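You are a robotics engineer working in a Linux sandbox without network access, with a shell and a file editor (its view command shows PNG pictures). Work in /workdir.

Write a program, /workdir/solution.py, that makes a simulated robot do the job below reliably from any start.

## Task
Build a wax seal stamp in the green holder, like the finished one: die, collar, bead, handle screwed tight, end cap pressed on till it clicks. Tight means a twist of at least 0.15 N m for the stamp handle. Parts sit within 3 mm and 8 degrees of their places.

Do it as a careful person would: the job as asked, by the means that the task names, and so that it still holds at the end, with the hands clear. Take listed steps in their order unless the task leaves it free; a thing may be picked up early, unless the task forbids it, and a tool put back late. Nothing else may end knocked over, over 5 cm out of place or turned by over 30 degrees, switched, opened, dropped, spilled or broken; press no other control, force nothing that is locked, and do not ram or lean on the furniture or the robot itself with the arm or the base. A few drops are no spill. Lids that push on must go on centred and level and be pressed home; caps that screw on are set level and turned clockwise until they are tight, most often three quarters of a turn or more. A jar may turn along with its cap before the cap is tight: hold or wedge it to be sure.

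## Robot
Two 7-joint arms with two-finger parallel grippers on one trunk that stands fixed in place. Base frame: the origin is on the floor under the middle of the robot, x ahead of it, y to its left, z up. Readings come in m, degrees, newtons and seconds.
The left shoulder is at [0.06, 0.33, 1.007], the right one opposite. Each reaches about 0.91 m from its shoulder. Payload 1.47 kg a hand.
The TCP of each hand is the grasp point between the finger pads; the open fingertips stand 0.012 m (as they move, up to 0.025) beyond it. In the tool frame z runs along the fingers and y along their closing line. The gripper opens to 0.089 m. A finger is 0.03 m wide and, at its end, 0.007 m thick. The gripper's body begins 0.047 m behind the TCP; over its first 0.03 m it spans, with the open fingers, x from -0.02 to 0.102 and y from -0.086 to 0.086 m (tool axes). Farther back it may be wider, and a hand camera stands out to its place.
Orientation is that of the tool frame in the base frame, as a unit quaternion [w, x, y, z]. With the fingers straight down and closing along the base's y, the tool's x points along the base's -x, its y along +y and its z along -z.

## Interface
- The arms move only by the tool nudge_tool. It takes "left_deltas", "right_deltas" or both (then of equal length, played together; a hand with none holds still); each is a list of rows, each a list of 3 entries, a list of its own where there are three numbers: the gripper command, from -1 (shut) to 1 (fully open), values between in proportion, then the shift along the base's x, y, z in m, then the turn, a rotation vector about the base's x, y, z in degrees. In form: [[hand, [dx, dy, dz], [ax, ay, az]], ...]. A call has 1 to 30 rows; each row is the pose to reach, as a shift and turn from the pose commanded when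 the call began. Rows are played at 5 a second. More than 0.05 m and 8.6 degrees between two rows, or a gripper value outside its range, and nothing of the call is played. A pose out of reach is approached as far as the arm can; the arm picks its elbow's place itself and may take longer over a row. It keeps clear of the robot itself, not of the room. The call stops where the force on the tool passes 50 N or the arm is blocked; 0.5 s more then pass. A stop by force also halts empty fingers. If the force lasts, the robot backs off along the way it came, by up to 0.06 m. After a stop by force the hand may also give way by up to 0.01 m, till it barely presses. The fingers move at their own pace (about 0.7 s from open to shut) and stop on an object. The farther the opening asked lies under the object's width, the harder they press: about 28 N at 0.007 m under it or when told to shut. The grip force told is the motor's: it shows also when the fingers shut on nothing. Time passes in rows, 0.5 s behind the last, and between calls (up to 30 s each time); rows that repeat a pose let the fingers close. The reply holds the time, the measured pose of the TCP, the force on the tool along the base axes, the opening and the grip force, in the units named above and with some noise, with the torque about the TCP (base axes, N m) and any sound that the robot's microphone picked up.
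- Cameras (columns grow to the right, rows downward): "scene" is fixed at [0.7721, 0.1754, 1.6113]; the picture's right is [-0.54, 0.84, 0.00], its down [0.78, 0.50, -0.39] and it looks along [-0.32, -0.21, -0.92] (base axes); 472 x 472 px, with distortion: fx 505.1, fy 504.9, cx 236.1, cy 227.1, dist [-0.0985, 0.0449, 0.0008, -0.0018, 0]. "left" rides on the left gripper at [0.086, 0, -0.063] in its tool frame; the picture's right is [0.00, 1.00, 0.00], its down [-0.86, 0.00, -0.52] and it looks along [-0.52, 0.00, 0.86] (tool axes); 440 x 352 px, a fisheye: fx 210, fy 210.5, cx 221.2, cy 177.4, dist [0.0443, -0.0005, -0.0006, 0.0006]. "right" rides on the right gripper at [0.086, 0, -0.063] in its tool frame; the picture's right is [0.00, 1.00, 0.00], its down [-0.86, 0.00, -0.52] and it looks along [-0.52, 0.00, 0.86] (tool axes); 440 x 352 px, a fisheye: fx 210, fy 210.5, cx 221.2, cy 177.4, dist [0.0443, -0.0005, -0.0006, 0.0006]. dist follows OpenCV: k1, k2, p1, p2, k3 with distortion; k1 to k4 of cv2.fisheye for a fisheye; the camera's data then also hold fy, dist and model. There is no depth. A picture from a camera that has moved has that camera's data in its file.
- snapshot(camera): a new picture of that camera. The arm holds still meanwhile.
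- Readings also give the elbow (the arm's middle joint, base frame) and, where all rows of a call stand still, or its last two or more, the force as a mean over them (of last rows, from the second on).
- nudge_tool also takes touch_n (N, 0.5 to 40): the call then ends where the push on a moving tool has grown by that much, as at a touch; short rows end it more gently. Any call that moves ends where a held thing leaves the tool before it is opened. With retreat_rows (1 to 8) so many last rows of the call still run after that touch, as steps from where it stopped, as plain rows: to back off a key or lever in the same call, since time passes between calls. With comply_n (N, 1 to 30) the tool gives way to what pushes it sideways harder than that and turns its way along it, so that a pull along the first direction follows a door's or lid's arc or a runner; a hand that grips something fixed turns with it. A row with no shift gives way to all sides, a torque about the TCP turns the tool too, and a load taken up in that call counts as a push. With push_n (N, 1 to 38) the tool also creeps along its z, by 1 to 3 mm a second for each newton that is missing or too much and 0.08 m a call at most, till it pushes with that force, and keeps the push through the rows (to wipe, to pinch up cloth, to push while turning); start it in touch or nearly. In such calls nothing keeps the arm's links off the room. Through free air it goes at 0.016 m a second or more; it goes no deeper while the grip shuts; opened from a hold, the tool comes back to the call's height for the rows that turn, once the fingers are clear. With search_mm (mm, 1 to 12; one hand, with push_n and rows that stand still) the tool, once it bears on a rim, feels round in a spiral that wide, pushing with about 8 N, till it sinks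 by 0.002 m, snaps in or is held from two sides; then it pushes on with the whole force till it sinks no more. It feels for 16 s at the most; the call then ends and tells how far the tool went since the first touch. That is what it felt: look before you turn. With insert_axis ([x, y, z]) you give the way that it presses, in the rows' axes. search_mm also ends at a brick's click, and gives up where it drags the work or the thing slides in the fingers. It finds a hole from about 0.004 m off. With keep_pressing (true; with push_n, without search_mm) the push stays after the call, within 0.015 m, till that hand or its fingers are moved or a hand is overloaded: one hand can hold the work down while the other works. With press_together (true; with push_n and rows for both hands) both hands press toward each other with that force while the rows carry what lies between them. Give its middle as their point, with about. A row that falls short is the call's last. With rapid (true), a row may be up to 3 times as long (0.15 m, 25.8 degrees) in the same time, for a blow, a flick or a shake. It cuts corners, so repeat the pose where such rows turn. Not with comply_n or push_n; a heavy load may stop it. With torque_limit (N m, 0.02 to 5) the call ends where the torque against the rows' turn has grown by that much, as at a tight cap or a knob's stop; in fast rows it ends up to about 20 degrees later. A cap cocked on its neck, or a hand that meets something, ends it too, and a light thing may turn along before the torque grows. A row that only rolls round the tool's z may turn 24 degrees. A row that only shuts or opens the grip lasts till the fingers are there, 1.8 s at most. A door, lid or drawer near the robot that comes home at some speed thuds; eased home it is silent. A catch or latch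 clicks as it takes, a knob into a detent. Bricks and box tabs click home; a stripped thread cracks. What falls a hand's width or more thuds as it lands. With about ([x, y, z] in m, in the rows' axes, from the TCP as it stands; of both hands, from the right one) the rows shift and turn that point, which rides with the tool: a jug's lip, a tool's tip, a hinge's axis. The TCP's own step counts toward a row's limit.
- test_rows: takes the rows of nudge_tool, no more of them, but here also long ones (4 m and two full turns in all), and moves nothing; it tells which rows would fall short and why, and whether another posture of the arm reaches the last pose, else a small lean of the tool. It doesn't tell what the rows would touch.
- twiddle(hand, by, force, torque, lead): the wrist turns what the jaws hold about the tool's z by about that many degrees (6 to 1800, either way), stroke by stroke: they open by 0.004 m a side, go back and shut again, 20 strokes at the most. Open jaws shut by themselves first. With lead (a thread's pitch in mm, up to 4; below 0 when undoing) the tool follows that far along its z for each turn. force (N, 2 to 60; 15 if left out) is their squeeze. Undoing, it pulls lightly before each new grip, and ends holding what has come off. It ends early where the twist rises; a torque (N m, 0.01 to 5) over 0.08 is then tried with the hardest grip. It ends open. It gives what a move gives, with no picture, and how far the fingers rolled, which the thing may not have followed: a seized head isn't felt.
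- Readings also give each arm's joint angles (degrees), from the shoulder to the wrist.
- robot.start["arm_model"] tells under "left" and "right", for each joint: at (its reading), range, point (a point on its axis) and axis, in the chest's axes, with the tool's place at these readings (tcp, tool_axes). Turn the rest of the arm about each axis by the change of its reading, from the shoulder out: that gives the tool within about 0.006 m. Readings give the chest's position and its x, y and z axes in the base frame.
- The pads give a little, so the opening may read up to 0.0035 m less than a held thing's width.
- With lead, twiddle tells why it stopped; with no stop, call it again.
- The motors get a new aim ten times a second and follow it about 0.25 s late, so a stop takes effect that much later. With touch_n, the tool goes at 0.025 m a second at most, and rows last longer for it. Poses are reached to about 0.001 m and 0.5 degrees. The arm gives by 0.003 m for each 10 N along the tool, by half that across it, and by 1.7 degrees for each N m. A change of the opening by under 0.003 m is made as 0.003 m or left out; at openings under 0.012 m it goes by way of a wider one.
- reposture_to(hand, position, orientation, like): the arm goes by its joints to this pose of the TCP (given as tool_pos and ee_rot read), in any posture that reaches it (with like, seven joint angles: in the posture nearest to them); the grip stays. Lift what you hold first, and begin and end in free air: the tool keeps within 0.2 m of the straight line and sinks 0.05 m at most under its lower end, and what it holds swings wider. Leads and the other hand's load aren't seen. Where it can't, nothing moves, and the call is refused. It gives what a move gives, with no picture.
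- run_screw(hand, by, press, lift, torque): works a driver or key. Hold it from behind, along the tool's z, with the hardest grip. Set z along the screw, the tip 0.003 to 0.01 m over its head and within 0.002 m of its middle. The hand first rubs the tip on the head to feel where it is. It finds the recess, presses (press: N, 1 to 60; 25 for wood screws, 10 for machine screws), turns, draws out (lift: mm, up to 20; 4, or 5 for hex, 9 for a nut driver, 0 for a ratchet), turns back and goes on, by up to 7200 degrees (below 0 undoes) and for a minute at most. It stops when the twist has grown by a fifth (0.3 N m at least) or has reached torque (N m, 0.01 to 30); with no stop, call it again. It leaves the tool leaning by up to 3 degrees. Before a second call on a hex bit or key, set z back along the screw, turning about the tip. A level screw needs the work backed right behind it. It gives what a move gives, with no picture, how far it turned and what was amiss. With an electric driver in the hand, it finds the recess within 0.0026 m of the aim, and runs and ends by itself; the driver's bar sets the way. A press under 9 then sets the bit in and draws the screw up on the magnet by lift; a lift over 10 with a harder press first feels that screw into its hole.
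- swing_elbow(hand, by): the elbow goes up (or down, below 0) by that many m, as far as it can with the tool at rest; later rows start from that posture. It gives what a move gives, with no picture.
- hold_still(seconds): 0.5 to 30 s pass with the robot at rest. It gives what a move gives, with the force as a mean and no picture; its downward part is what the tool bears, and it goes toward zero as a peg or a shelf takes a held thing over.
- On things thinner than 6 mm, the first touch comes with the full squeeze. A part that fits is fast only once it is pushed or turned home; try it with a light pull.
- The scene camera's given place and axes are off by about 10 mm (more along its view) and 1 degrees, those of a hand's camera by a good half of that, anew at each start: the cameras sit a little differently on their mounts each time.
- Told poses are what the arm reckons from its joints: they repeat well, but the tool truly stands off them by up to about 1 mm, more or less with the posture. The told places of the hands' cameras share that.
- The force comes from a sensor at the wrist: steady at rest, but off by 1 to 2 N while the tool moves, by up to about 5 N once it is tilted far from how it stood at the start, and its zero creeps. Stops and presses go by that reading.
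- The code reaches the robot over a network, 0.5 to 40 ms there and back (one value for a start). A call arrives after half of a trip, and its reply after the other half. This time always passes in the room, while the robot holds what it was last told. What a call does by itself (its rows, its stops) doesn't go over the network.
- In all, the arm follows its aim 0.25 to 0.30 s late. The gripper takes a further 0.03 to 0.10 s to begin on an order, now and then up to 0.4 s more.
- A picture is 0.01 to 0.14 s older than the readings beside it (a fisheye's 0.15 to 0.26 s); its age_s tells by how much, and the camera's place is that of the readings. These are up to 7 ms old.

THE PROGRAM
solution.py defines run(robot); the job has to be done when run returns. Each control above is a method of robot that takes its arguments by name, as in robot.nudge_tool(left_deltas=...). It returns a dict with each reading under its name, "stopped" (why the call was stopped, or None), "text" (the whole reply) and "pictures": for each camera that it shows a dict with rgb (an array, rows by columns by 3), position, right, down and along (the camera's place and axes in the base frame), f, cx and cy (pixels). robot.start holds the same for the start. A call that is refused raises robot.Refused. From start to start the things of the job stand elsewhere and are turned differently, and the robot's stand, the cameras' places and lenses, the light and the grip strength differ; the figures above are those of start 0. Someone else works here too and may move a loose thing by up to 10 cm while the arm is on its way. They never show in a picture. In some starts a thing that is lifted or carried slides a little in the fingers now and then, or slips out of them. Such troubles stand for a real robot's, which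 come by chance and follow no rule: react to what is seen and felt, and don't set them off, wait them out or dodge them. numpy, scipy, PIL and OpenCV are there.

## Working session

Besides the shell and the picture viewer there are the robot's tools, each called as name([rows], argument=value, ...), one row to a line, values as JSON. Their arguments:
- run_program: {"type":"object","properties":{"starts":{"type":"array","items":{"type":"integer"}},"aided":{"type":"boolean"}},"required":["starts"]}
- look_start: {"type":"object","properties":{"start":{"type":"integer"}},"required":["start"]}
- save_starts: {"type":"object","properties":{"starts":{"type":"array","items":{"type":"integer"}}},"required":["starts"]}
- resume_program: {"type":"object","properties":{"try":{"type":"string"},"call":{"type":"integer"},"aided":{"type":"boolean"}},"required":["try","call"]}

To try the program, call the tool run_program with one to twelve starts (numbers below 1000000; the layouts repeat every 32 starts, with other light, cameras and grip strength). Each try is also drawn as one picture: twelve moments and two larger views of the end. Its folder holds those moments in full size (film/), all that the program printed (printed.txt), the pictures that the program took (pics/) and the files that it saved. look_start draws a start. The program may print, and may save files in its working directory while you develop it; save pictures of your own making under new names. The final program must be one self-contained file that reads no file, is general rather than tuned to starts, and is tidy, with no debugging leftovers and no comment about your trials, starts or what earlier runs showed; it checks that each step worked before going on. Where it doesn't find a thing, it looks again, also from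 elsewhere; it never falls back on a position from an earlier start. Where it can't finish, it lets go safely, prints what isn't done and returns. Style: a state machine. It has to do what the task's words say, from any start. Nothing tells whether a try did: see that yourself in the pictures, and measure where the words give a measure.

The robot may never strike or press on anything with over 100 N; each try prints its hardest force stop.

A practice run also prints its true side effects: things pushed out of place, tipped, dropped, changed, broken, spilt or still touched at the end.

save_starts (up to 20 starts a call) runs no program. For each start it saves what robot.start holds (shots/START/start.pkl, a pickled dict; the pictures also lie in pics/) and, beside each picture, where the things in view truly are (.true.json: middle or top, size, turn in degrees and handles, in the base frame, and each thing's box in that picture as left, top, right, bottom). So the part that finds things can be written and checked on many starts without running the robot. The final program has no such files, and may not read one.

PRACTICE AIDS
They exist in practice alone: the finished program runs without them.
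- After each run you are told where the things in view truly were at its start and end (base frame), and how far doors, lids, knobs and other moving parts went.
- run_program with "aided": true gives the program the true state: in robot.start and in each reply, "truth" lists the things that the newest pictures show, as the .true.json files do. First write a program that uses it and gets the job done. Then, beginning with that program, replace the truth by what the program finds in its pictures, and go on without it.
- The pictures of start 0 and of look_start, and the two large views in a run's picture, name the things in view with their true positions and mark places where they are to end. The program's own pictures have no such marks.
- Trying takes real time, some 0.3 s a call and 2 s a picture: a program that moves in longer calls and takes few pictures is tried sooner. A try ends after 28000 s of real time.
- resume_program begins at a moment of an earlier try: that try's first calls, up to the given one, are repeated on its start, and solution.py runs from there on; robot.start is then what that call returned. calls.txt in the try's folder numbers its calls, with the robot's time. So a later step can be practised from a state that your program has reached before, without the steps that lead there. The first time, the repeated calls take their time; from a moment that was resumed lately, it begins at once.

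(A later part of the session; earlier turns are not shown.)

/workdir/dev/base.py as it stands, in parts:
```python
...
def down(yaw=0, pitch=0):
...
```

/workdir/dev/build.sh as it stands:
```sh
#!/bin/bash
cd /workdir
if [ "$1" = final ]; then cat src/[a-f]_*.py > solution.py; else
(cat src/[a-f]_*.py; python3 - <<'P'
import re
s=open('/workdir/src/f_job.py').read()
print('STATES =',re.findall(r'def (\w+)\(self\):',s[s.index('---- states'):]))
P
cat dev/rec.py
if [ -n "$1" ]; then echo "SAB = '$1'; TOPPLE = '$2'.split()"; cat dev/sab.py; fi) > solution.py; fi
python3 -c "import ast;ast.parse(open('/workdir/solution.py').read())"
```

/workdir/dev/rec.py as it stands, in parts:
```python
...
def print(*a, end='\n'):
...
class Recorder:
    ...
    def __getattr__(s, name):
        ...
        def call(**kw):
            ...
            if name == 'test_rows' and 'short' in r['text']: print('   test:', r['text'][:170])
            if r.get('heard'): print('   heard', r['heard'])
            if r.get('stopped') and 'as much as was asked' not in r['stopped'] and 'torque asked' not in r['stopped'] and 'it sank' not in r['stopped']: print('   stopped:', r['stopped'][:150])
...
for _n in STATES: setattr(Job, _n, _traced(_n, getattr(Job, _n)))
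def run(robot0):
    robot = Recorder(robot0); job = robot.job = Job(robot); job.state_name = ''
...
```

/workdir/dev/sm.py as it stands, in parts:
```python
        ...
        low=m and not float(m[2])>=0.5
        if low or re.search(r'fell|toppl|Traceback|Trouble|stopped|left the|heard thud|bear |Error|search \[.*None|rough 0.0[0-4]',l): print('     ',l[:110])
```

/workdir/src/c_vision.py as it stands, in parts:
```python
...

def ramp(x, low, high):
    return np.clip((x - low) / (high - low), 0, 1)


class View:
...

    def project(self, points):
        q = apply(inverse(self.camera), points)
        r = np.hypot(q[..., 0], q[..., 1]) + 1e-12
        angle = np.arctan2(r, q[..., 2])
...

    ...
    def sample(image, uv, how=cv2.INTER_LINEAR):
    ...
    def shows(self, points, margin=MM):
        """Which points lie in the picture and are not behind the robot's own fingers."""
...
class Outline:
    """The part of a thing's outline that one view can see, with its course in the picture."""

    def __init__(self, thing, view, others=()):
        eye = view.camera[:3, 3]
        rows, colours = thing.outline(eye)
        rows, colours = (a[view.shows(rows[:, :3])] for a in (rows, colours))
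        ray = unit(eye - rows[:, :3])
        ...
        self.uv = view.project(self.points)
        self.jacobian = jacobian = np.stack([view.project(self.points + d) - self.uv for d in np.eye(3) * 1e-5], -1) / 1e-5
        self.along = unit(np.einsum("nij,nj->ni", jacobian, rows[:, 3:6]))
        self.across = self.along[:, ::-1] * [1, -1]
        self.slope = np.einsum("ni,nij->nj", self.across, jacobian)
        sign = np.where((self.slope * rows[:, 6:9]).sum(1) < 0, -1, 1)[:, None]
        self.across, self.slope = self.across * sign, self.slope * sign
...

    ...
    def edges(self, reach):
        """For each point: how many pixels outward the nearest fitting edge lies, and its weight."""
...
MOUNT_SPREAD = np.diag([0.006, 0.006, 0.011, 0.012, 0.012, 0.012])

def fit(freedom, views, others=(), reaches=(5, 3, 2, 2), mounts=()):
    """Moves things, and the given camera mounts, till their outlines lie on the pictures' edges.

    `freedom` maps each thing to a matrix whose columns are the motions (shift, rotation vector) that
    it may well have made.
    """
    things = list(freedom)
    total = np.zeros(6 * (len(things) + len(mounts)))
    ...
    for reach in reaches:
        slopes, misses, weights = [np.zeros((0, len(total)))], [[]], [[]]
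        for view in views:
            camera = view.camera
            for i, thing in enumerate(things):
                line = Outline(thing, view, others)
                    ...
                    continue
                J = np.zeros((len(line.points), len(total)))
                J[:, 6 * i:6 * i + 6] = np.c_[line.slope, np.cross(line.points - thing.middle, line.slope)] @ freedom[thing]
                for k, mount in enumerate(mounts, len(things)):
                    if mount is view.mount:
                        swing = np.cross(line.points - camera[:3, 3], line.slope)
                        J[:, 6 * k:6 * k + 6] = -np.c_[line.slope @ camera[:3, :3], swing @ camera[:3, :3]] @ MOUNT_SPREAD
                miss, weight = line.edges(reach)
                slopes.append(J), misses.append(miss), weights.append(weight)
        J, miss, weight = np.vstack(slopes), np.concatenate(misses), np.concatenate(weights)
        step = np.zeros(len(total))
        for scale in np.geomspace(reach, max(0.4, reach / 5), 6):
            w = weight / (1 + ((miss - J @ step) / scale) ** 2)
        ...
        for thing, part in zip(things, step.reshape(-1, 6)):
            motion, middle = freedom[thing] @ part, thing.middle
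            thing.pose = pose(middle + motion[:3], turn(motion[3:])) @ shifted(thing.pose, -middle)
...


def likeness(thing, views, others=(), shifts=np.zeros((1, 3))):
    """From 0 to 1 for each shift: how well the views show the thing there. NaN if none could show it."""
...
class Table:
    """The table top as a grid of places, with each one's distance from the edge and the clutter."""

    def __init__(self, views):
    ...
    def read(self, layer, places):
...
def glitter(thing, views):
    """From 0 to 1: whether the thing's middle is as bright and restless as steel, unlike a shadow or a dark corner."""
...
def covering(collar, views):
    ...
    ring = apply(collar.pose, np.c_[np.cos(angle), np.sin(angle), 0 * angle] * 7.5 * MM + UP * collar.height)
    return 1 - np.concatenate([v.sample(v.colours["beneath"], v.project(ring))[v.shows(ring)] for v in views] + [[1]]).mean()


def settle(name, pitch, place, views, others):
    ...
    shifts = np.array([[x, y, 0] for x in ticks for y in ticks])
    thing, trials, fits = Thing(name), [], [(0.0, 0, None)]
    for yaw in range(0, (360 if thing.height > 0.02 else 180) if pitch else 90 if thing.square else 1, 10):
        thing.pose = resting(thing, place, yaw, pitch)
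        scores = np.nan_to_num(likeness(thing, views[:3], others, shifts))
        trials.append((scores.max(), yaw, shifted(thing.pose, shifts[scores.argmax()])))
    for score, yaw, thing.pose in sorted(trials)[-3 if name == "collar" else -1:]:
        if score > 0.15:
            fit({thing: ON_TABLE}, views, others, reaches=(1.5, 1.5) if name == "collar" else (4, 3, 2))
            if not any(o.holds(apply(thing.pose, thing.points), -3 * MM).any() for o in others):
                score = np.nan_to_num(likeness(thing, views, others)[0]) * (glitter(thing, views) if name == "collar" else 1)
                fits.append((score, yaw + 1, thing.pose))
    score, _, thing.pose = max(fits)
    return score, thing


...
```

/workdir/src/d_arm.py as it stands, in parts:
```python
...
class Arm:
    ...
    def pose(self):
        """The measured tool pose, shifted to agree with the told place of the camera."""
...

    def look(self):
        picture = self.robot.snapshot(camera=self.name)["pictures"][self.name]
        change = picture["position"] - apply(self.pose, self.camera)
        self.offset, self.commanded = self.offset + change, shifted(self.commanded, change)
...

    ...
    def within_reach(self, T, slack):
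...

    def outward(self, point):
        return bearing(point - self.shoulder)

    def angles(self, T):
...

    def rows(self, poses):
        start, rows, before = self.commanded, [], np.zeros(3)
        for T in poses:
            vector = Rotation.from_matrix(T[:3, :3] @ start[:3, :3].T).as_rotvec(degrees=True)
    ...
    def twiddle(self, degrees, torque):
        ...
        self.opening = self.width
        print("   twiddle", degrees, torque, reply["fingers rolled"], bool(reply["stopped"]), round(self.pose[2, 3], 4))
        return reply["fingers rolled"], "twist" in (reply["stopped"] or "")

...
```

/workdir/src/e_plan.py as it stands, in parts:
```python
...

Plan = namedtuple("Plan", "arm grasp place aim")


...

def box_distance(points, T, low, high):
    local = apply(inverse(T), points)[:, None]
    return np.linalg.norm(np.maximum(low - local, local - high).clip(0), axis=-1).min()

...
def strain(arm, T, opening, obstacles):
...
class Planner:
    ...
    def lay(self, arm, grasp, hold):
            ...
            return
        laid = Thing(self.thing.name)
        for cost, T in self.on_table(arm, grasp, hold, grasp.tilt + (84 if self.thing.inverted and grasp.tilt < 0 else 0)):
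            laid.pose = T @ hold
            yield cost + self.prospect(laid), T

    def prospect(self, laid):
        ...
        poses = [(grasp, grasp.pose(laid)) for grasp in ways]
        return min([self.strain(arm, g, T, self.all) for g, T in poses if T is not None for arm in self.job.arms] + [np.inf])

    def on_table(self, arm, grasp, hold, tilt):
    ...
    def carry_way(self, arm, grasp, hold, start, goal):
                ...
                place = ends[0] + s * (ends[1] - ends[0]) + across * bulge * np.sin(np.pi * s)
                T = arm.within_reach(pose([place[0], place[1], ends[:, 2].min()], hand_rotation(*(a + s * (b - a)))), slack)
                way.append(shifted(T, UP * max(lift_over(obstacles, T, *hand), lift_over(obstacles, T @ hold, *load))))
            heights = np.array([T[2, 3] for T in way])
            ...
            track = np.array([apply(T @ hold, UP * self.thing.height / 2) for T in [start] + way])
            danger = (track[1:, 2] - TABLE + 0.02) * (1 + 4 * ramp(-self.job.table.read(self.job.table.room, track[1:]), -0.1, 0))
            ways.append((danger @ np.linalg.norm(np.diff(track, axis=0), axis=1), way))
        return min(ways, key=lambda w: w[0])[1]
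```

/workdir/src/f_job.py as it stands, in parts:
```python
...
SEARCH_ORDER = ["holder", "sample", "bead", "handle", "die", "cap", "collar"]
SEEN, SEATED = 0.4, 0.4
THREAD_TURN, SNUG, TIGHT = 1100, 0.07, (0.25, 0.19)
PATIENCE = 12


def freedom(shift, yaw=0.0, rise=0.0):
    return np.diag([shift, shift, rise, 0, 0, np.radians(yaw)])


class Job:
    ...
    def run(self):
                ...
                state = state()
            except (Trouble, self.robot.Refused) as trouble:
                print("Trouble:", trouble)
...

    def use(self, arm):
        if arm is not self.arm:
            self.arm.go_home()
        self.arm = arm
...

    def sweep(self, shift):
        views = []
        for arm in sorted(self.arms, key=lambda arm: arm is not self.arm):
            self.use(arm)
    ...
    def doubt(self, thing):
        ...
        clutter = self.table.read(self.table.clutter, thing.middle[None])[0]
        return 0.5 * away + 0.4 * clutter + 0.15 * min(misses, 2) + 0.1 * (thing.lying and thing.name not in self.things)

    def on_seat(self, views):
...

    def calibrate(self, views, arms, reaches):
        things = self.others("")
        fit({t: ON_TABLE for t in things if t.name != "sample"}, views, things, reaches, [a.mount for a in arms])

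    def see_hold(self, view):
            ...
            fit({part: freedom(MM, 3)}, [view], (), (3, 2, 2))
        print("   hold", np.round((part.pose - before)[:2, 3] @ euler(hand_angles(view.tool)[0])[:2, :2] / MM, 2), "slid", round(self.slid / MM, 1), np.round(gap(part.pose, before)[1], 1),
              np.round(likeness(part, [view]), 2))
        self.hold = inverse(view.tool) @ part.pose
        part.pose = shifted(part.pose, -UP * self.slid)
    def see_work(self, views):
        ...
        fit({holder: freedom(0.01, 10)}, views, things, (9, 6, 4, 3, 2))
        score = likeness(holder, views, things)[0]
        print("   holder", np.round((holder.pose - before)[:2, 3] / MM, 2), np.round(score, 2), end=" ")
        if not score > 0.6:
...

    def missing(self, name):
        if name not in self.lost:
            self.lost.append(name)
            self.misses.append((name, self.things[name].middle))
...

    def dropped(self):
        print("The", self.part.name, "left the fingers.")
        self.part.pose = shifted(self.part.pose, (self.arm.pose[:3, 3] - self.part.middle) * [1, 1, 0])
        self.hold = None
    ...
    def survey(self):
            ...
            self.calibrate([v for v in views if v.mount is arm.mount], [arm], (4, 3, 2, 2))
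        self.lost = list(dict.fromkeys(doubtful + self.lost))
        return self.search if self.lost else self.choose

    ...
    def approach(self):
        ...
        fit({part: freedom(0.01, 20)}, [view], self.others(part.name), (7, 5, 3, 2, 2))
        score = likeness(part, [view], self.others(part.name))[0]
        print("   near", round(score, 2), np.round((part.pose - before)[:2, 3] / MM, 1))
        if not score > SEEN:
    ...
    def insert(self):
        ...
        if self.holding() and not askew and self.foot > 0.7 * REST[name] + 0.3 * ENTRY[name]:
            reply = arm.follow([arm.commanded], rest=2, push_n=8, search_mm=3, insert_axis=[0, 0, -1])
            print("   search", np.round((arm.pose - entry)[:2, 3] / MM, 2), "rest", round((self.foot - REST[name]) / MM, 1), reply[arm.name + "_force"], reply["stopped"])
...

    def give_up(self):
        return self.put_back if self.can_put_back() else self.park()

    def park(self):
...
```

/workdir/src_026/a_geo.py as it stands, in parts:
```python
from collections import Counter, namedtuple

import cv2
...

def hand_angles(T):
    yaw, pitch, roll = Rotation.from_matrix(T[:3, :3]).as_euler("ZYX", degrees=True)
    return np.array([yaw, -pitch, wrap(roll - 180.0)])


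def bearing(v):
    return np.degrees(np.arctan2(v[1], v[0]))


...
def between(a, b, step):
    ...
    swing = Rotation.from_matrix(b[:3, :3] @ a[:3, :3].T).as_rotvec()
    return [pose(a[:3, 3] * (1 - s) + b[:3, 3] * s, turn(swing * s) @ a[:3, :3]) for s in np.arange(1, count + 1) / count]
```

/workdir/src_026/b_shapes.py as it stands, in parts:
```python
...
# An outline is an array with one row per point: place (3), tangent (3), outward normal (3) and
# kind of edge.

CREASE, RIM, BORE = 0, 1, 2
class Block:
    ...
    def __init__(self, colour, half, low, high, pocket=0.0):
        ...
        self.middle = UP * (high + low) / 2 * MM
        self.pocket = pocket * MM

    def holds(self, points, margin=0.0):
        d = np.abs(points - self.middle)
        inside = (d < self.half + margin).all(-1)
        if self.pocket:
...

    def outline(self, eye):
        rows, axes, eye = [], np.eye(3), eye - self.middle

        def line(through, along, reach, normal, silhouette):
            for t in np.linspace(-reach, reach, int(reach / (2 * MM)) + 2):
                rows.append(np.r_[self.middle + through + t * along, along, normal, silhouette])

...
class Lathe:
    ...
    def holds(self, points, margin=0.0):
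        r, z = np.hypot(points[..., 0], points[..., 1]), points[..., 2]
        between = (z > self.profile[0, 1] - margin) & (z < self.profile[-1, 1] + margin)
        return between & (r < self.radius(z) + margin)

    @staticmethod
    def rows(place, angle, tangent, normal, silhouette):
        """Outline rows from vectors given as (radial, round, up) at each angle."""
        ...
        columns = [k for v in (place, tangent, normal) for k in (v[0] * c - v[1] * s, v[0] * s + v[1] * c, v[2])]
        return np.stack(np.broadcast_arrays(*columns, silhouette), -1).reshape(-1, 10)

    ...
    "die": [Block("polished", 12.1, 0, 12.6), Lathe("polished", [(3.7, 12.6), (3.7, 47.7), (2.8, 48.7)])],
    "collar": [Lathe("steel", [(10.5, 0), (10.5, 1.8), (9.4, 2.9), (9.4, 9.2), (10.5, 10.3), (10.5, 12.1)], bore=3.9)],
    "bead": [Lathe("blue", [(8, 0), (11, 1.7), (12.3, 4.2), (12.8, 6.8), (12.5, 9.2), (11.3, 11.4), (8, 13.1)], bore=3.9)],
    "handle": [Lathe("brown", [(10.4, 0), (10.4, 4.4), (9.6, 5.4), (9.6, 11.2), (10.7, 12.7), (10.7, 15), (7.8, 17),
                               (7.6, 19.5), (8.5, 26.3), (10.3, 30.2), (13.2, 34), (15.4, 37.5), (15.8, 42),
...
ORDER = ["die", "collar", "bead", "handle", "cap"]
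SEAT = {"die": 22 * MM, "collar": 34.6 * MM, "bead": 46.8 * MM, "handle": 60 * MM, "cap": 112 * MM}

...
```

View /workdir/dev/v.png

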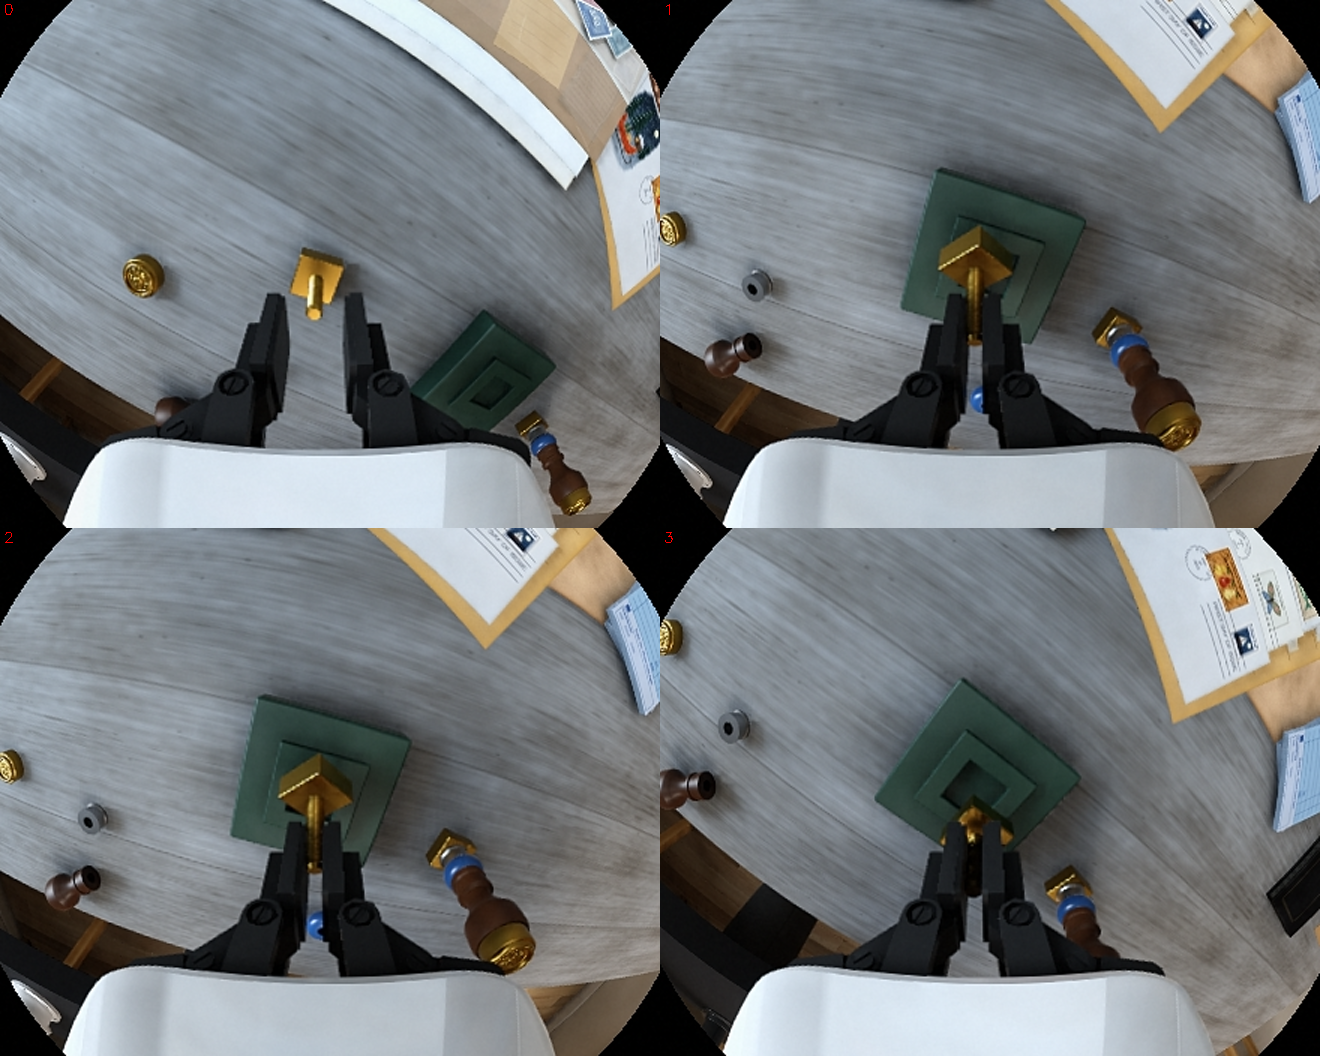

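```bash
cd /workdir && grep -h -B1 "slid [1-9]" runs/0[12]*/trace.txt | grep -v '^--' | head -60; echo; grep -h -A1 "pic .* tilt" runs/02*/trace.txt | grep -B1 "hold \[" | grep pic | awk '{print}' | python3 -c "
import sys,re
for l in sys.stdin:
    v=re.findall(r'-?\d+\.?\d*',l.split('believed')[1])
    if abs(float(v[2]))>2 or float(v[3])>5: print(l.strip())
"
```

```text
   pic 52 true-believed [-8.8  2.8 -8.9] tilt 30 yaw -166.0
   hold [-0.    0.43] slid 2.2 0.1 [0.]
   pic 80 true-believed [ 0.4  1.7 -3. ] tilt 0 yaw -88.0
   hold [ 0.   -0.62] slid 2.7 0.2 [0.53]

pic 47 true-believed [ -9.7   2.3 -10.5] tilt 26 yaw -169.0
pic 52 true-believed [-8.8  2.8 -8.9] tilt 30 yaw -166.0
pic 54 true-believed [-8.3  1.9 -8.9] tilt 30 yaw -167.0
pic 46 true-believed [-1.1 -1.2 -8.3] tilt 1 yaw -127.0
pic 33 true-believed [ -1.4   1.4 -16.9] tilt 1 yaw 178.0
pic 199 true-believed [1.  0.2 0.3] tilt 179 yaw -71.0
pic 86 true-believed [-0.5  0.1 -0.4] tilt 23 yaw -4.0
pic 88 true-believed [ 2.7 -0.9  0.2] tilt 23 yaw -3.0
pic 93 true-believed [ 2.8 -0.8  0.2] tilt 12 yaw -2.0
pic 177 true-believed [-0.6  0.3  0.1] tilt 179 yaw 63.0
pic 184 true-believed [-0.   0.4  0.2] tilt 180 yaw 3.0
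pic 198 true-believed [-0.7  0.1  0.3] tilt 180 yaw -23.0
pic 170 true-believed [0.6 0.6 0.4] tilt 180 yaw -48.0
pic 184 true-believed [ 0.5  0.  -0.4] tilt 180 yaw -93.0
pic 80 true-believed [ 0.4  1.7 -3. ] tilt 0 yaw -88.0
pic 32 true-believed [ 10.7   1.4 -10.2] tilt 27 yaw -119.0
pic 34 true-believed [ 11.8   2.1 -10.5] tilt 27 yaw -122.0
```

```bash
cd /workdir && cat dev/sab.py | head -70; grep -n "print(" src/*.py | cut -c1-110; awk 'length>120{print FILENAME":"FNR": "length}' src/*.py
```

```text
# ---- dev only: stage faults to exercise the recoveries
import os
_rng = np.random.default_rng(int.from_bytes(os.urandom(4), 'little'))
_done = set()
def _once(key):
    if key in _done: return False
    _done.add(key); return True
_carry0, _choose0, _press0, _tighten0 = Job.carry, Job.choose, Job.press, Job.tighten
def _carry(self):
    if 'drop' in SAB and self.plan.place is not self.taken and _rng.random() < 0.8 and _once(('drop', self.handled)):
        self.state_name = 'carry'; arm = self.arm
        way = Planner(self, self.part).carry_way(arm, self.plan.grasp, self.hold, arm.commanded, self.above_place(self.plan))
        way = way[:-1:2] + way[-2:]; k = int(_rng.integers(1, len(way)))
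        poses = []; here = arm.commanded
        for T in way: poses += between(here, T, 0.036); here = T
        poses = (poses + [here] * 6)[:30]; k = min(k, len(poses) - 7)
        rows = arm.rows(poses)
        for r in rows[arm.name + '_deltas'][k:k + 3]: r[0] += 0.4
        arm.call('nudge_tool', poses[-1], **rows)
        print('[%d] SAB-drop' % (len(self.robot.log) - 1)); t = self.robot.truth[self.handled]; print('   fell', self.handled, k, len(way), t['centre'], t['tilt'])
        if not self.holding(): return self.dropped()
    if 'holder' in SAB and self.plan.aim == 'mount' and len(self.built) == SAB_AT and _once('holder'):
        print('[%d] SAB-holder' % (len(self.robot.log) - 1))
        d = euler(_rng.uniform(0, 360))[:, 0] * 0.06
        self.things['holder'].pose = shifted(self.things['holder'].pose, d); self.restack(); self.plan = self.plan._replace(place=self.arm.within_reach(shifted(self.plan.place, d), 0.03))
    return _carry0(self)
def _topple(self, name, turn_by, beside=None):
    self.handled = name; self.state_name = 'survey'; part = self.part; P = Planner(self, part); P.free = P.spots()[:8]
    if beside is None:
        picks = []
        for arm in self.arms:
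            for h in HEADINGS:
                g = Grasp(arm.outward(part.middle) + h, -28, 0, 0.0 if name == 'die' else 10 * MM, False, *hold_on(part)); T = g.pose(part)
                if T is not None: picks.append((P.strain(arm, g, T, P.all), arm, g, inverse(T) @ part.pose))
        picks = sorted((p for p in picks if p[0] < np.inf), key=lambda p: p[0])
    else: picks = P.picks()
    for cost, arm, grasp, hold in picks[:8]:
        if beside is None:
            opts = sorted(P.on_table(arm, grasp, hold, 60 if name == 'cap' else 52), key=lambda o: o[0])
            if turn_by > 100:
                opts = [(c, placing_pose(hold, apply(T @ hold, UP * 0) + UP * 0.05, hand_angles(T)[0], 88)) for c, T in opts]
                opts = [o for o in opts if strain(arm, o[1], grasp.opening, P.all) < np.inf]
        else:
            opts = [(0, placing_pose(hold, self.things[beside].pose[:3, 3] + euler(h)[:, 0] * 0.0275, h)) for h in arm.outward(part.middle) + _rng.permutation(np.arange(-80, 81, 40))]
            opts = [o for o in opts if strain(arm, o[1], grasp.opening, P.all) < np.inf and not any(t.holds(apply(o[1] @ hold, part.points), MM).any() for t in self.others(name))]
        plan = next((Plan(arm, grasp, o[1], 'lay') for o in opts[:3] if self.feasible(P, Plan(arm, grasp, o[1], 'lay'))), None)
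        if plan: self.plan = plan; break
    else: print('   no topple', name, len(picks)); return
    if self.approach() != self.grasp: self.lost.clear(); return
    if self.grasp() != self.carry or _carry0(self) != self.set_down: self.lost.clear(); return
    self.set_down(); self.lost.clear(); self.arm.look(); t = self.robot.truth[name]; print('   toppled', name, t['centre'], t['tilt'], t['yaw'])
    part.pose = shifted(part.pose, np.array(t['centre']) - part.middle)
def _choose(self):
    if 'topple' in SAB and len(self.built) == (4 if TOPPLE == ['cap'] else 0) and _once('topple'):
        for name in TOPPLE: _topple(self, name, 80)
        print('[%d] SAB-toppled' % (len(self.robot.log) - 1))
        self.lost = list(TOPPLE); return self.search
    if 'block' in SAB and _once('block'):
        _topple(self, 'bead', 0, 'collar')
        print('[%d] SAB-blocked' % (len(self.robot.log) - 1))
        return self.survey
    return _choose0(self)
def _press(self):
    if 'press' in SAB and _once('press'):
        print('[%d] SAB-nopress' % (len(self.robot.log) - 1)); return self.release
    return _press0(self)
def _tighten(self):
    if 'bind' in SAB and _once('bind'):
        print('[%d] SAB-bind' % (len(self.robot.log) - 1)); self.turned = 400.0
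src/c_vision.py:274:    print("   rough", round(float(rough), 3))
src/d_arm.py:145:        print("   twiddle", degrees, torque, reply["fingers rolled"], bool(reply["stopped"]),
src/f_job.py:39:                print("Trouble:", trouble)
src/f_job.py:42:        print("Not done: " + ", ".join(left) if left else "The stamp is built.")
src/f_job.py:114:        print("   find", name, *["%.2f %s" % (s, "*" * (t is self.things[name]) + str(t.middl
src/f_job.py:131:        print("   seat", name, round(score, 2))
src/f_job.py:157:        print("   hold", np.round((part.pose - before)[:2, 3] @ euler(hand_angles(view.tool)[
src/f_job.py:168:        print("   holder", np.round((holder.pose - before)[:2, 3] / MM, 2), np.round(score, 2
src/f_job.py:176:            print("stamp", np.round((stamp.pose - holder.pose)[:2, 3] / MM, 2), np.round(like
src/f_job.py:228:        print("The", self.part.name, "left the fingers.")
src/f_job.py:294:                    print(self.part.name, plan.arm.name, plan.aim, np.round(plan.grasp[:3]), 
src/f_job.py:307:        print("   near", round(score, 2), np.round((part.pose - before)[:2, 3] / MM, 1))
src/f_job.py:385:        print("   first", np.round((arm.pose - entry)[:2, 3] / MM, 2), "entry", round((self.f
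src/f_job.py:389:            print("   search", np.round((arm.pose - entry)[:2, 3] / MM, 2), "rest", round((se
src/f_job.py:429:                print("   press", arm.sounds, round(arm.pose[2, 3], 4), arm.force)
src/a_geo.py:76: 122
src/b_shapes.py:110: 123
src/c_vision.py:86: 123
src/c_vision.py:172: 124
src/c_vision.py:176: 122
src/c_vision.py:290: 125
src/c_vision.py:306: 125
src/e_plan.py:191: 123
src/e_plan.py:202: 125
src/e_plan.py:239: 124
src/e_plan.py:247: 130
src/f_job.py:114: 201
src/f_job.py:122: 121
src/f_job.py:157: 188
src/f_job.py:176: 124
src/f_job.py:294: 200
src/f_job.py:385: 170
src/f_job.py:389: 170
```

```bash
cd /workdir && python3 - <<'E'
import re
def sub(f,a,b):
    f='src/'+f; s=open(f).read(); assert s.count(a)==1,(f,a,s.count(a)); open(f,'w').write(s.replace(a,b))
# ---- geometry
sub('a_geo.py','from collections import Counter, namedtuple\n','''"""Builds a wax seal stamp in the green holder: die, collar, bead, handle and end cap.

The hand cameras find each thing by fitting the outline of its shape to their pictures. A planner picks
the arm, the grasp and a low way to the holder. A state machine (Job) takes the parts one by one and
checks each step by sight and touch. Lengths are in m and angles in degrees, unless noted.
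"""
from collections import Counter, namedtuple
''')
sub('a_geo.py','''    return [pose(a[:3, 3] * (1 - s) + b[:3, 3] * s, turn(swing * s) @ a[:3, :3]) for s in np.arange(1, count + 1) / count]
''','''    shares = np.arange(1, count + 1) / count
    return [pose(a[:3, 3] * (1 - s) + b[:3, 3] * s, turn(swing * s) @ a[:3, :3]) for s in shares]
''')
sub('a_geo.py','''def bearing(v):
''','''def bearing(v):
    """The direction of a vector as seen from above."""
''')
sub('a_geo.py','''def hand_angles(T):
''','''def hand_angles(T):
    """Heading, tilt and lean of a tool pose."""
''')
# ---- shapes
sub('b_shapes.py','''    "collar": [Lathe("steel", [(10.5, 0), (10.5, 1.8), (9.4, 2.9), (9.4, 9.2), (10.5, 10.3), (10.5, 12.1)], bore=3.9)],
    "bead": [Lathe("blue", [(8, 0), (11, 1.7), (12.3, 4.2), (12.8, 6.8), (12.5, 9.2), (11.3, 11.4), (8, 13.1)], bore=3.9)],
''','''    "collar": [Lathe("steel", [(10.5, 0), (10.5, 1.8), (9.4, 2.9), (9.4, 9.2), (10.5, 10.3), (10.5, 12.1)], 3.9)],
    "bead": [Lathe("blue", [(8, 0), (11, 1.7), (12.3, 4.2), (12.8, 6.8), (12.5, 9.2), (11.3, 11.4), (8, 13.1)], 3.9)],
''')
sub('b_shapes.py','''SEAT = {"die"''','''# The height of each part's foot above the table in the finished stamp.
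SEAT = {"die"''')
sub('b_shapes.py','''        between = (z > self.profile[0, 1] - margin) & (z < self.profile[-1, 1] + margin)
        return between & (r < self.radius(z) + margin)''','''        level = (z > self.profile[0, 1] - margin) & (z < self.profile[-1, 1] + margin)
        return level & (r < self.radius(z) + margin)''')
sub('b_shapes.py','''        self.pocket = pocket * MM

    def holds(self, points, margin=0.0):
''','''        self.pocket = pocket * MM

    def holds(self, points, margin=0.0):
        """Which points lie inside the body."""
''')
sub('b_shapes.py','''    def outline(self, eye):
        rows, axes, eye''','''    def outline(self, eye):
        """The edges that face the eye."""
        rows, axes, eye''')
sub('b_shapes.py','''    def outline(self, eye):
        p = np.vstack''','''    def outline(self, eye):
        """The rims and creases that face the eye, the two flanks and the mouth of the bore."""
        p = np.vstack''')
sub('b_shapes.py','''    def holds(self, points, margin=0.0):
        r, z =''','''    def holds(self, points, margin=0.0):
        """Which points lie inside the body."""
        r, z =''')
sub('b_shapes.py','''def line(through, along, reach, normal, silhouette):''','''def line(through, along, reach, normal, kind):''')
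sub('b_shapes.py','''along, normal, silhouette])''','''along, normal, kind])''')
sub('b_shapes.py','''def rows(place, angle, tangent, normal, silhouette):''','''def rows(place, angle, tangent, normal, kind):''')
sub('b_shapes.py','''*columns, silhouette)''','''*columns, kind)''')
sub('b_shapes.py','''# kind of edge.
''','''# kind of edge: a crease between two seen faces, a rim against what lies behind, or the mouth of a bore.
''')
# ---- vision
sub('c_vision.py','''        self.jacobian = jacobian = np.stack([view.project(self.points + d) - self.uv for d in np.eye(3) * 1e-5], -1) / 1e-5
        self.along = unit(np.einsum("nij,nj->ni", jacobian, rows[:, 3:6]))
        self.across = self.along[:, ::-1] * [1, -1]
        self.slope = np.einsum("ni,nij->nj", self.across, jacobian)
''','''        self.jacobian = np.stack([view.project(self.points + d) - self.uv for d in np.eye(3) * 1e-5], -1) / 1e-5
        self.along = unit(np.einsum("nij,nj->ni", self.jacobian, rows[:, 3:6]))
        self.across = self.along[:, ::-1] * [1, -1]
        self.slope = np.einsum("ni,nij->nj", self.across, self.jacobian)
''')
sub('c_vision.py','''    """The part of a thing's outline that one view can see, with its course in the picture."""
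''','''    """The part of a thing's outline that one view can see, with its course in the picture.

    `slope` tells how many pixels outward each point moves as the thing shifts; `telling` marks the points
    at which the thing's own material ends.
    """
''')
sub('c_vision.py','''                J = np.zeros((len(line.points), len(total)))
                J[:, 6 * i:6 * i + 6] = np.c_[line.slope, np.cross(line.points - thing.middle, line.slope)] @ freedom[thing]
                for k, mount in enumerate(mounts, len(things)):
                    if mount is view.mount:
                        swing = np.cross(line.points - camera[:3, 3], line.slope)
                        J[:, 6 * k:6 * k + 6] = -np.c_[line.slope @ camera[:3, :3], swing @ camera[:3, :3]] @ MOUNT_SPREAD
                miss, weight = line.edges(reach)
                slopes.append(J), misses.append(miss), weights.append(weight)
        J, miss, weight = np.vstack(slopes), np.concatenate(misses), np.concatenate(weights)
''','''                J = np.zeros((len(line.points), len(total)))
                swing = np.cross(line.points - thing.middle, line.slope)
                J[:, 6 * i:6 * i + 6] = np.c_[line.slope, swing] @ motions[thing]
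                swing = np.cross(line.points - eye, line.slope)
                for k, mount in enumerate(mounts, len(things)):
                    if mount is view.mount:
                        J[:, 6 * k:6 * k + 6] = -np.c_[line.slope @ axes, swing @ axes] @ MOUNT_SPREAD
                equations.append(np.c_[J, np.transpose(line.edges(reach))])
        equations = np.vstack(equations)
        J, miss, weight = equations[:, :-2], equations[:, -2], equations[:, -1]
''')
sub('c_vision.py','''        slopes, misses, weights = [np.zeros((0, len(total)))], [[]], [[]]
        for view in views:
            camera = view.camera
''','''        equations = [np.zeros((0, len(total) + 2))]
        for view in views:
            eye, axes = view.camera[:3, 3], view.camera[:3, :3]
''')
sub('c_vision.py','def fit(freedom, views,','def fit(motions, views,')
sub('c_vision.py','''    `freedom` maps each thing to a matrix whose columns are the motions (shift, rotation vector) that
    it may well have made.
    """
    things = list(freedom)''','''    `motions` maps each thing to a matrix whose columns are the motions (shift, rotation vector) that
    it may well have made. In each round, edges are sought so many pixels away as `reaches` says.
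    """
    things = list(motions)''')
sub('c_vision.py','motion, middle = freedom[thing] @ part','motion, middle = motions[thing] @ part')
sub('c_vision.py','''    print("   rough", round(float(rough), 3))
''','')
sub('c_vision.py','''    return 1 - np.concatenate([v.sample(v.colours["beneath"], v.project(ring))[v.shows(ring)] for v in views] + [[1]]).mean()
''','''    beneath = [v.sample(v.colours["beneath"], v.project(ring))[v.shows(ring)] for v in views]
    return 1 - np.concatenate(beneath + [[1]]).mean()
''')
sub('c_vision.py','''    thing, trials, fits = Thing(name), [], [(0.0, 0, None)]
    for yaw in range(0, (360 if thing.height > 0.02 else 180) if pitch else 90 if thing.square else 1, 10):
''','''    thing, trials, fits = Thing(name), [], [(0.0, 0, None)]
    if pitch:
        period = 360 if thing.height > 0.02 else 180
    else:
        period = 90 if thing.square else 1
    for yaw in range(0, period, 10):
''')
sub('c_vision.py','''                score = np.nan_to_num(likeness(thing, views, others)[0]) * (glitter(thing, views) if name == "collar" else 1)
                fits.append((score, yaw + 1, thing.pose))
''','''                score = np.nan_to_num(likeness(thing, views, others)[0])
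                fits.append((score * (glitter(thing, views) if name == "collar" else 1), yaw + 1, thing.pose))
''')
sub('c_vision.py','''    """The table top as a grid of places, with each one's distance from the edge and the clutter."""
''','''    """The table top as a grid of places; for each, the `room` to the edge and the share of `clutter` round it."""
''')
sub('c_vision.py','''    def project(self, points):
''','''    def project(self, points):
        """The pixels at which points of the base frame show."""
''')
sub('c_vision.py','''def ramp(x, low, high):
''','''def ramp(x, low, high):
    """Rises from 0 at `low` to 1 at `high`."""
''')
# ---- arm
sub('d_arm.py','''        print("   twiddle", degrees, torque, reply["fingers rolled"], bool(reply["stopped"]), round(self.pose[2, 3], 4))
''','')
sub('d_arm.py','''    def rows(self, poses):
''','''    def rows(self, poses):
        """The poses as the rows that nudge_tool takes."""
''')
sub('d_arm.py','''    def outward(self, point):
''','''    def outward(self, point):
        """The heading from the shoulder to a point."""
''')
sub('d_arm.py','''    def look(self):
''','''    def look(self):
        """Takes a picture with the hand's camera."""
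''')
# ---- planning
sub('e_plan.py','''            laid.pose = T @ hold
''','''            laid.pose = T @ hold
''')
sub('e_plan.py','''        laid = Thing(self.thing.name)
        for cost, T in self.on_table(arm, grasp, hold, grasp.tilt + (84 if self.thing.inverted and grasp.tilt < 0 else 0)):
''','''        laid, tilt = Thing(self.thing.name), grasp.tilt + (84 if self.thing.inverted and grasp.tilt < 0 else 0)
        for cost, T in self.on_table(arm, grasp, hold, tilt):
''')
sub('e_plan.py','''        return min([self.strain(arm, g, T, self.all) for g, T in poses if T is not None for arm in self.job.arms] + [np.inf])
''','''        strains = [self.strain(arm, grasp, T, self.all) for grasp, T in poses if T is not None for arm in self.job.arms]
        return min(strains, default=np.inf)
''')
sub('e_plan.py','''                T = arm.within_reach(pose([place[0], place[1], ends[:, 2].min()], hand_rotation(*(a + s * (b - a)))), slack)
''','''                place[2] = ends[:, 2].min()
                T = arm.within_reach(pose(place, hand_rotation(*(a + s * (b - a)))), slack)
''')
sub('e_plan.py','''            danger = (track[1:, 2] - TABLE + 0.02) * (1 + 4 * ramp(-self.job.table.read(self.job.table.room, track[1:]), -0.1, 0))
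''','''            room = self.job.table.read(self.job.table.room, track[1:])
            danger = (track[1:, 2] - TABLE + 0.02) * (1 + 4 * ramp(-room, -0.1, 0))
''')
sub('e_plan.py','''Plan = namedtuple("Plan", "arm grasp place aim")
''','''# `place` is the tool pose at which the part is let go; `aim` is "mount", "stand" or "lay".
Plan = namedtuple("Plan", "arm grasp place aim")
''')
sub('e_plan.py','''def box_distance(points, T, low, high):
''','''def box_distance(points, T, low, high):
    """How near the points come to boxes that are given in the frame T."""
''')
# ---- job
s=open('src/f_job.py').read()
s=s.replace('''        print("   hold", np.round((part.pose - before)[:2, 3] @ euler(hand_angles(view.tool)[0])[:2, :2] / MM, 2), "slid", round(self.slid / MM, 1), np.round(gap(part.pose, before)[1], 1),
              np.round(likeness(part, [view]), 2))
''','')
s='\n'.join(l for l in s.split('\n') if not re.match(r'\s*print\(("   |"stamp"|self.part.name, plan)',l))
open('src/f_job.py','w').write(s)
sub('f_job.py','''            reply = arm.follow([arm.commanded], rest=2, push_n=8''','''            arm.follow([arm.commanded], rest=2, push_n=8''')
sub('f_job.py','''        score = likeness(holder, views, things)[0]
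        if not score > 0.6:''','''        if not likeness(holder, views, things)[0] > HOLDER_SEEN:''')
sub('f_job.py','''        score = likeness(part, [view], self.others(part.name))[0]
        if not score > SEEN:''','''        if not likeness(part, [view], self.others(part.name))[0] > SEEN:''')
sub('f_job.py','''SEEN, SEATED = 0.4, 0.4
THREAD_TURN, SNUG, TIGHT = 1100, 0.07, (0.25, 0.19)
PATIENCE = 12
''','''# The likeness from which a thing counts as seen.
SEEN, HOLDER_SEEN = 0.4, 0.6
# The least turn that brings the handle to the end of its thread, and the twists (N m) it is screwed to.
THREAD_TURN, SNUG, TIGHT = 1100, 0.07, (0.25, 0.19)
# How often a state may come round for one part.
PATIENCE = 12
''')
s=open('src/f_job.py').read().replace('SEATED','SEEN'); open('src/f_job.py','w').write(s)
sub('f_job.py','''        return 0.5 * away + 0.4 * clutter + 0.15 * min(misses, 2) + 0.1 * (thing.lying and thing.name not in self.things)
''','''        tipped = thing.lying and thing.name not in self.things
        return 0.5 * away + 0.4 * clutter + 0.15 * min(misses, 2) + 0.1 * tipped
''')
sub('f_job.py','''def freedom(shift, yaw=0.0, rise=0.0):
''','''def freedom(shift, yaw=0.0, rise=0.0):
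    """The motions that a thing may well have made: sideways, about the vertical, and up or down."""
''')
sub('f_job.py','''    def sweep(self, shift):
''','''    def sweep(self, shift):
        """Views of the whole table, from both hands in turn."""
''')
sub('f_job.py','''    def calibrate(self, views, arms, reaches):
''','''    def calibrate(self, views, arms, reaches):
        """Corrects the mounts of the arms' cameras, so that all views agree on where the things are."""
''')
sub('f_job.py','''    def missing(self, name):
''','''    def missing(self, name):
        """Notes that a thing isn't where it was thought to be. Returns the state that deals with it."""
''')
sub('f_job.py','''    def dropped(self):
''','''    def dropped(self):
        """Notes that the held part has fallen. Returns the state that deals with it."""
''')
sub('f_job.py','''    def give_up(self):
''','''    def give_up(self):
        """Puts back what is held and parks the arm."""
''')
sub('f_job.py','''    def use(self, arm):
''','''    def use(self, arm):
        """Hands the work to an arm; the other one gets out of its way."""
''')
sub('f_job.py','''        self.lost = list(dict.fromkeys(doubtful + self.lost))
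''','''        self.lost = list(dict.fromkeys(doubtful + self.lost))
''')
E
awk 'length>120{print FILENAME":"FNR": "length}' src/*.py; grep -n "print(" src/*.py
python3 - <<'E'
s=open('/workdir/dev/rec.py').read()
s=s.replace("""            if r.get('heard'):""","""            if name == 'twiddle': print('   twiddle', kw['by'], kw['torque'], r['fingers rolled'], bool(r['stopped']), round(r[j.arm.name + '_tool_pos'][2], 4))
            if j.state_name in ('insert', 'press') and j.hold is not None and ('search_mm' in kw or 'touch_n' in kw):
                n = j.handled; print('   search' if 'search_mm' in kw else '   feel', 'rest', round((r[j.arm.name + '_tool_pos'][2] - j.arm.pose[2, 3] + j.arm.offset[2] + j.foot - REST[n]) / MM, 1), r[j.arm.name + '_force'])
            if r.get('heard'):""")
s=s.replace("""def run(robot0):""","""_last = {}
def _spy(n):
    f = globals()[n]
    def g(*a, **k):
        r = _last[n] = f(*a, **k); return r
    globals()[n] = g
for _n in ('find', 'likeness', 'covering', 'reversed_cap'): _spy(_n)
def _after(n):
    def deco(h):
        f = getattr(Job, n)
        def g(self, *a, **k):
            before = {m: t.pose.copy() for m, t in self.things.items()}; hold = self.hold
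            r = f(self, *a, **k); h(self, r, before, hold, *a); return r
        g.__name__ = n; setattr(Job, n, g)
    return deco
@_after('locate')
def _(self, r, before, hold, name, *a):
    print("   find", name, *["%.2f %s" % (s, "*" * (t is self.things.get(name)) + str(t.middle.round(3)) + "ULI"[t.lying + 2 * t.inverted]) for s, t in sorted(_last['find'], key=lambda f: -f[0])[:3]] or ["0"])
@_after('on_seat')
def _(self, r, before, hold, *a): print("   seat", self.due, round(_last['covering'] - 0.15 if self.due == 'collar' else _last['likeness'][0], 2))
@_after('see_hold')
def _(self, r, before, hold, view): print("   hold", np.round((self.hold - hold)[:2, 3] / MM, 2), "slid", round(self.slid / MM, 1), np.round(gap(self.hold, hold)[1], 1), np.round(likeness(self.part, [view]), 2))
@_after('see_work')
def _(self, r, before, hold, views):
    h = self.things['holder']; o = "   holder %s %.2f" % (np.round((h.pose - before['holder'])[:2, 3] / MM, 2), _last['likeness'][0])
    if r and self.built: st = self.things['stamp']; o += " stamp %s %.2f" % (np.round((st.pose - h.pose)[:2, 3] / MM, 2), likeness(st, views, self.others(''))[0])
    print(o)
@_after('choose')
def _(self, r, *a): p = self.plan; print(self.part.name, p.arm.name, p.aim, np.round(p.grasp[:3]), round(p.grasp.aside / MM), p.grasp.flat, hand_angles(p.place).round(), p.place[:2, 3].round(2))
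@_after('approach')
def _(self, r, before, hold): print("   near", round(_last['likeness'][0], 2), np.round((self.part.pose - before[self.handled])[:2, 3] / MM, 1), 'REVERSED' * bool(_last.pop('reversed_cap', 0)))
def run(robot0):""")
open('/workdir/dev/rec.py','w').write(s)
s=open('/workdir/dev/sm.py').read()
s=s.replace("|rough 0.0[0-4]","|REVERSED|slid [1-9]")
open('/workdir/dev/sm.py','w').write(s)
E
dev/build.sh final && python3 -m pyflakes solution.py 2>&1 | head; dev/build.sh
```

```text
src/f_job.py:43:                print("Trouble:", trouble)
src/f_job.py:46:        print("Not done: " + ", ".join(left) if left else "The stamp is built.")
src/f_job.py:231:        print("The", self.part.name, "left the fingers.")
python3.13: No module named pyflakes
```

```bash
cd /workdir && python3 - <<'E'
def sub(f,a,b):
    f='src/'+f; s=open(f).read(); assert s.count(a)==1,(f,a,s.count(a)); open(f,'w').write(s.replace(a,b))
sub('f_job.py','except (Trouble, self.robot.Refused) as trouble:','except (Trouble, ValueError, self.robot.Refused) as trouble:')
sub('f_job.py','''        self.lost = list(dict.fromkeys(doubtful + self.lost))
''','''        self.lost = list(dict.fromkeys(doubtful + self.lost))
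        if "sample" in self.lost and self.tries(self.survey) >= 3:
            self.lost.remove("sample")
''')
E
dev/build.sh
```

```text
(no output)
```

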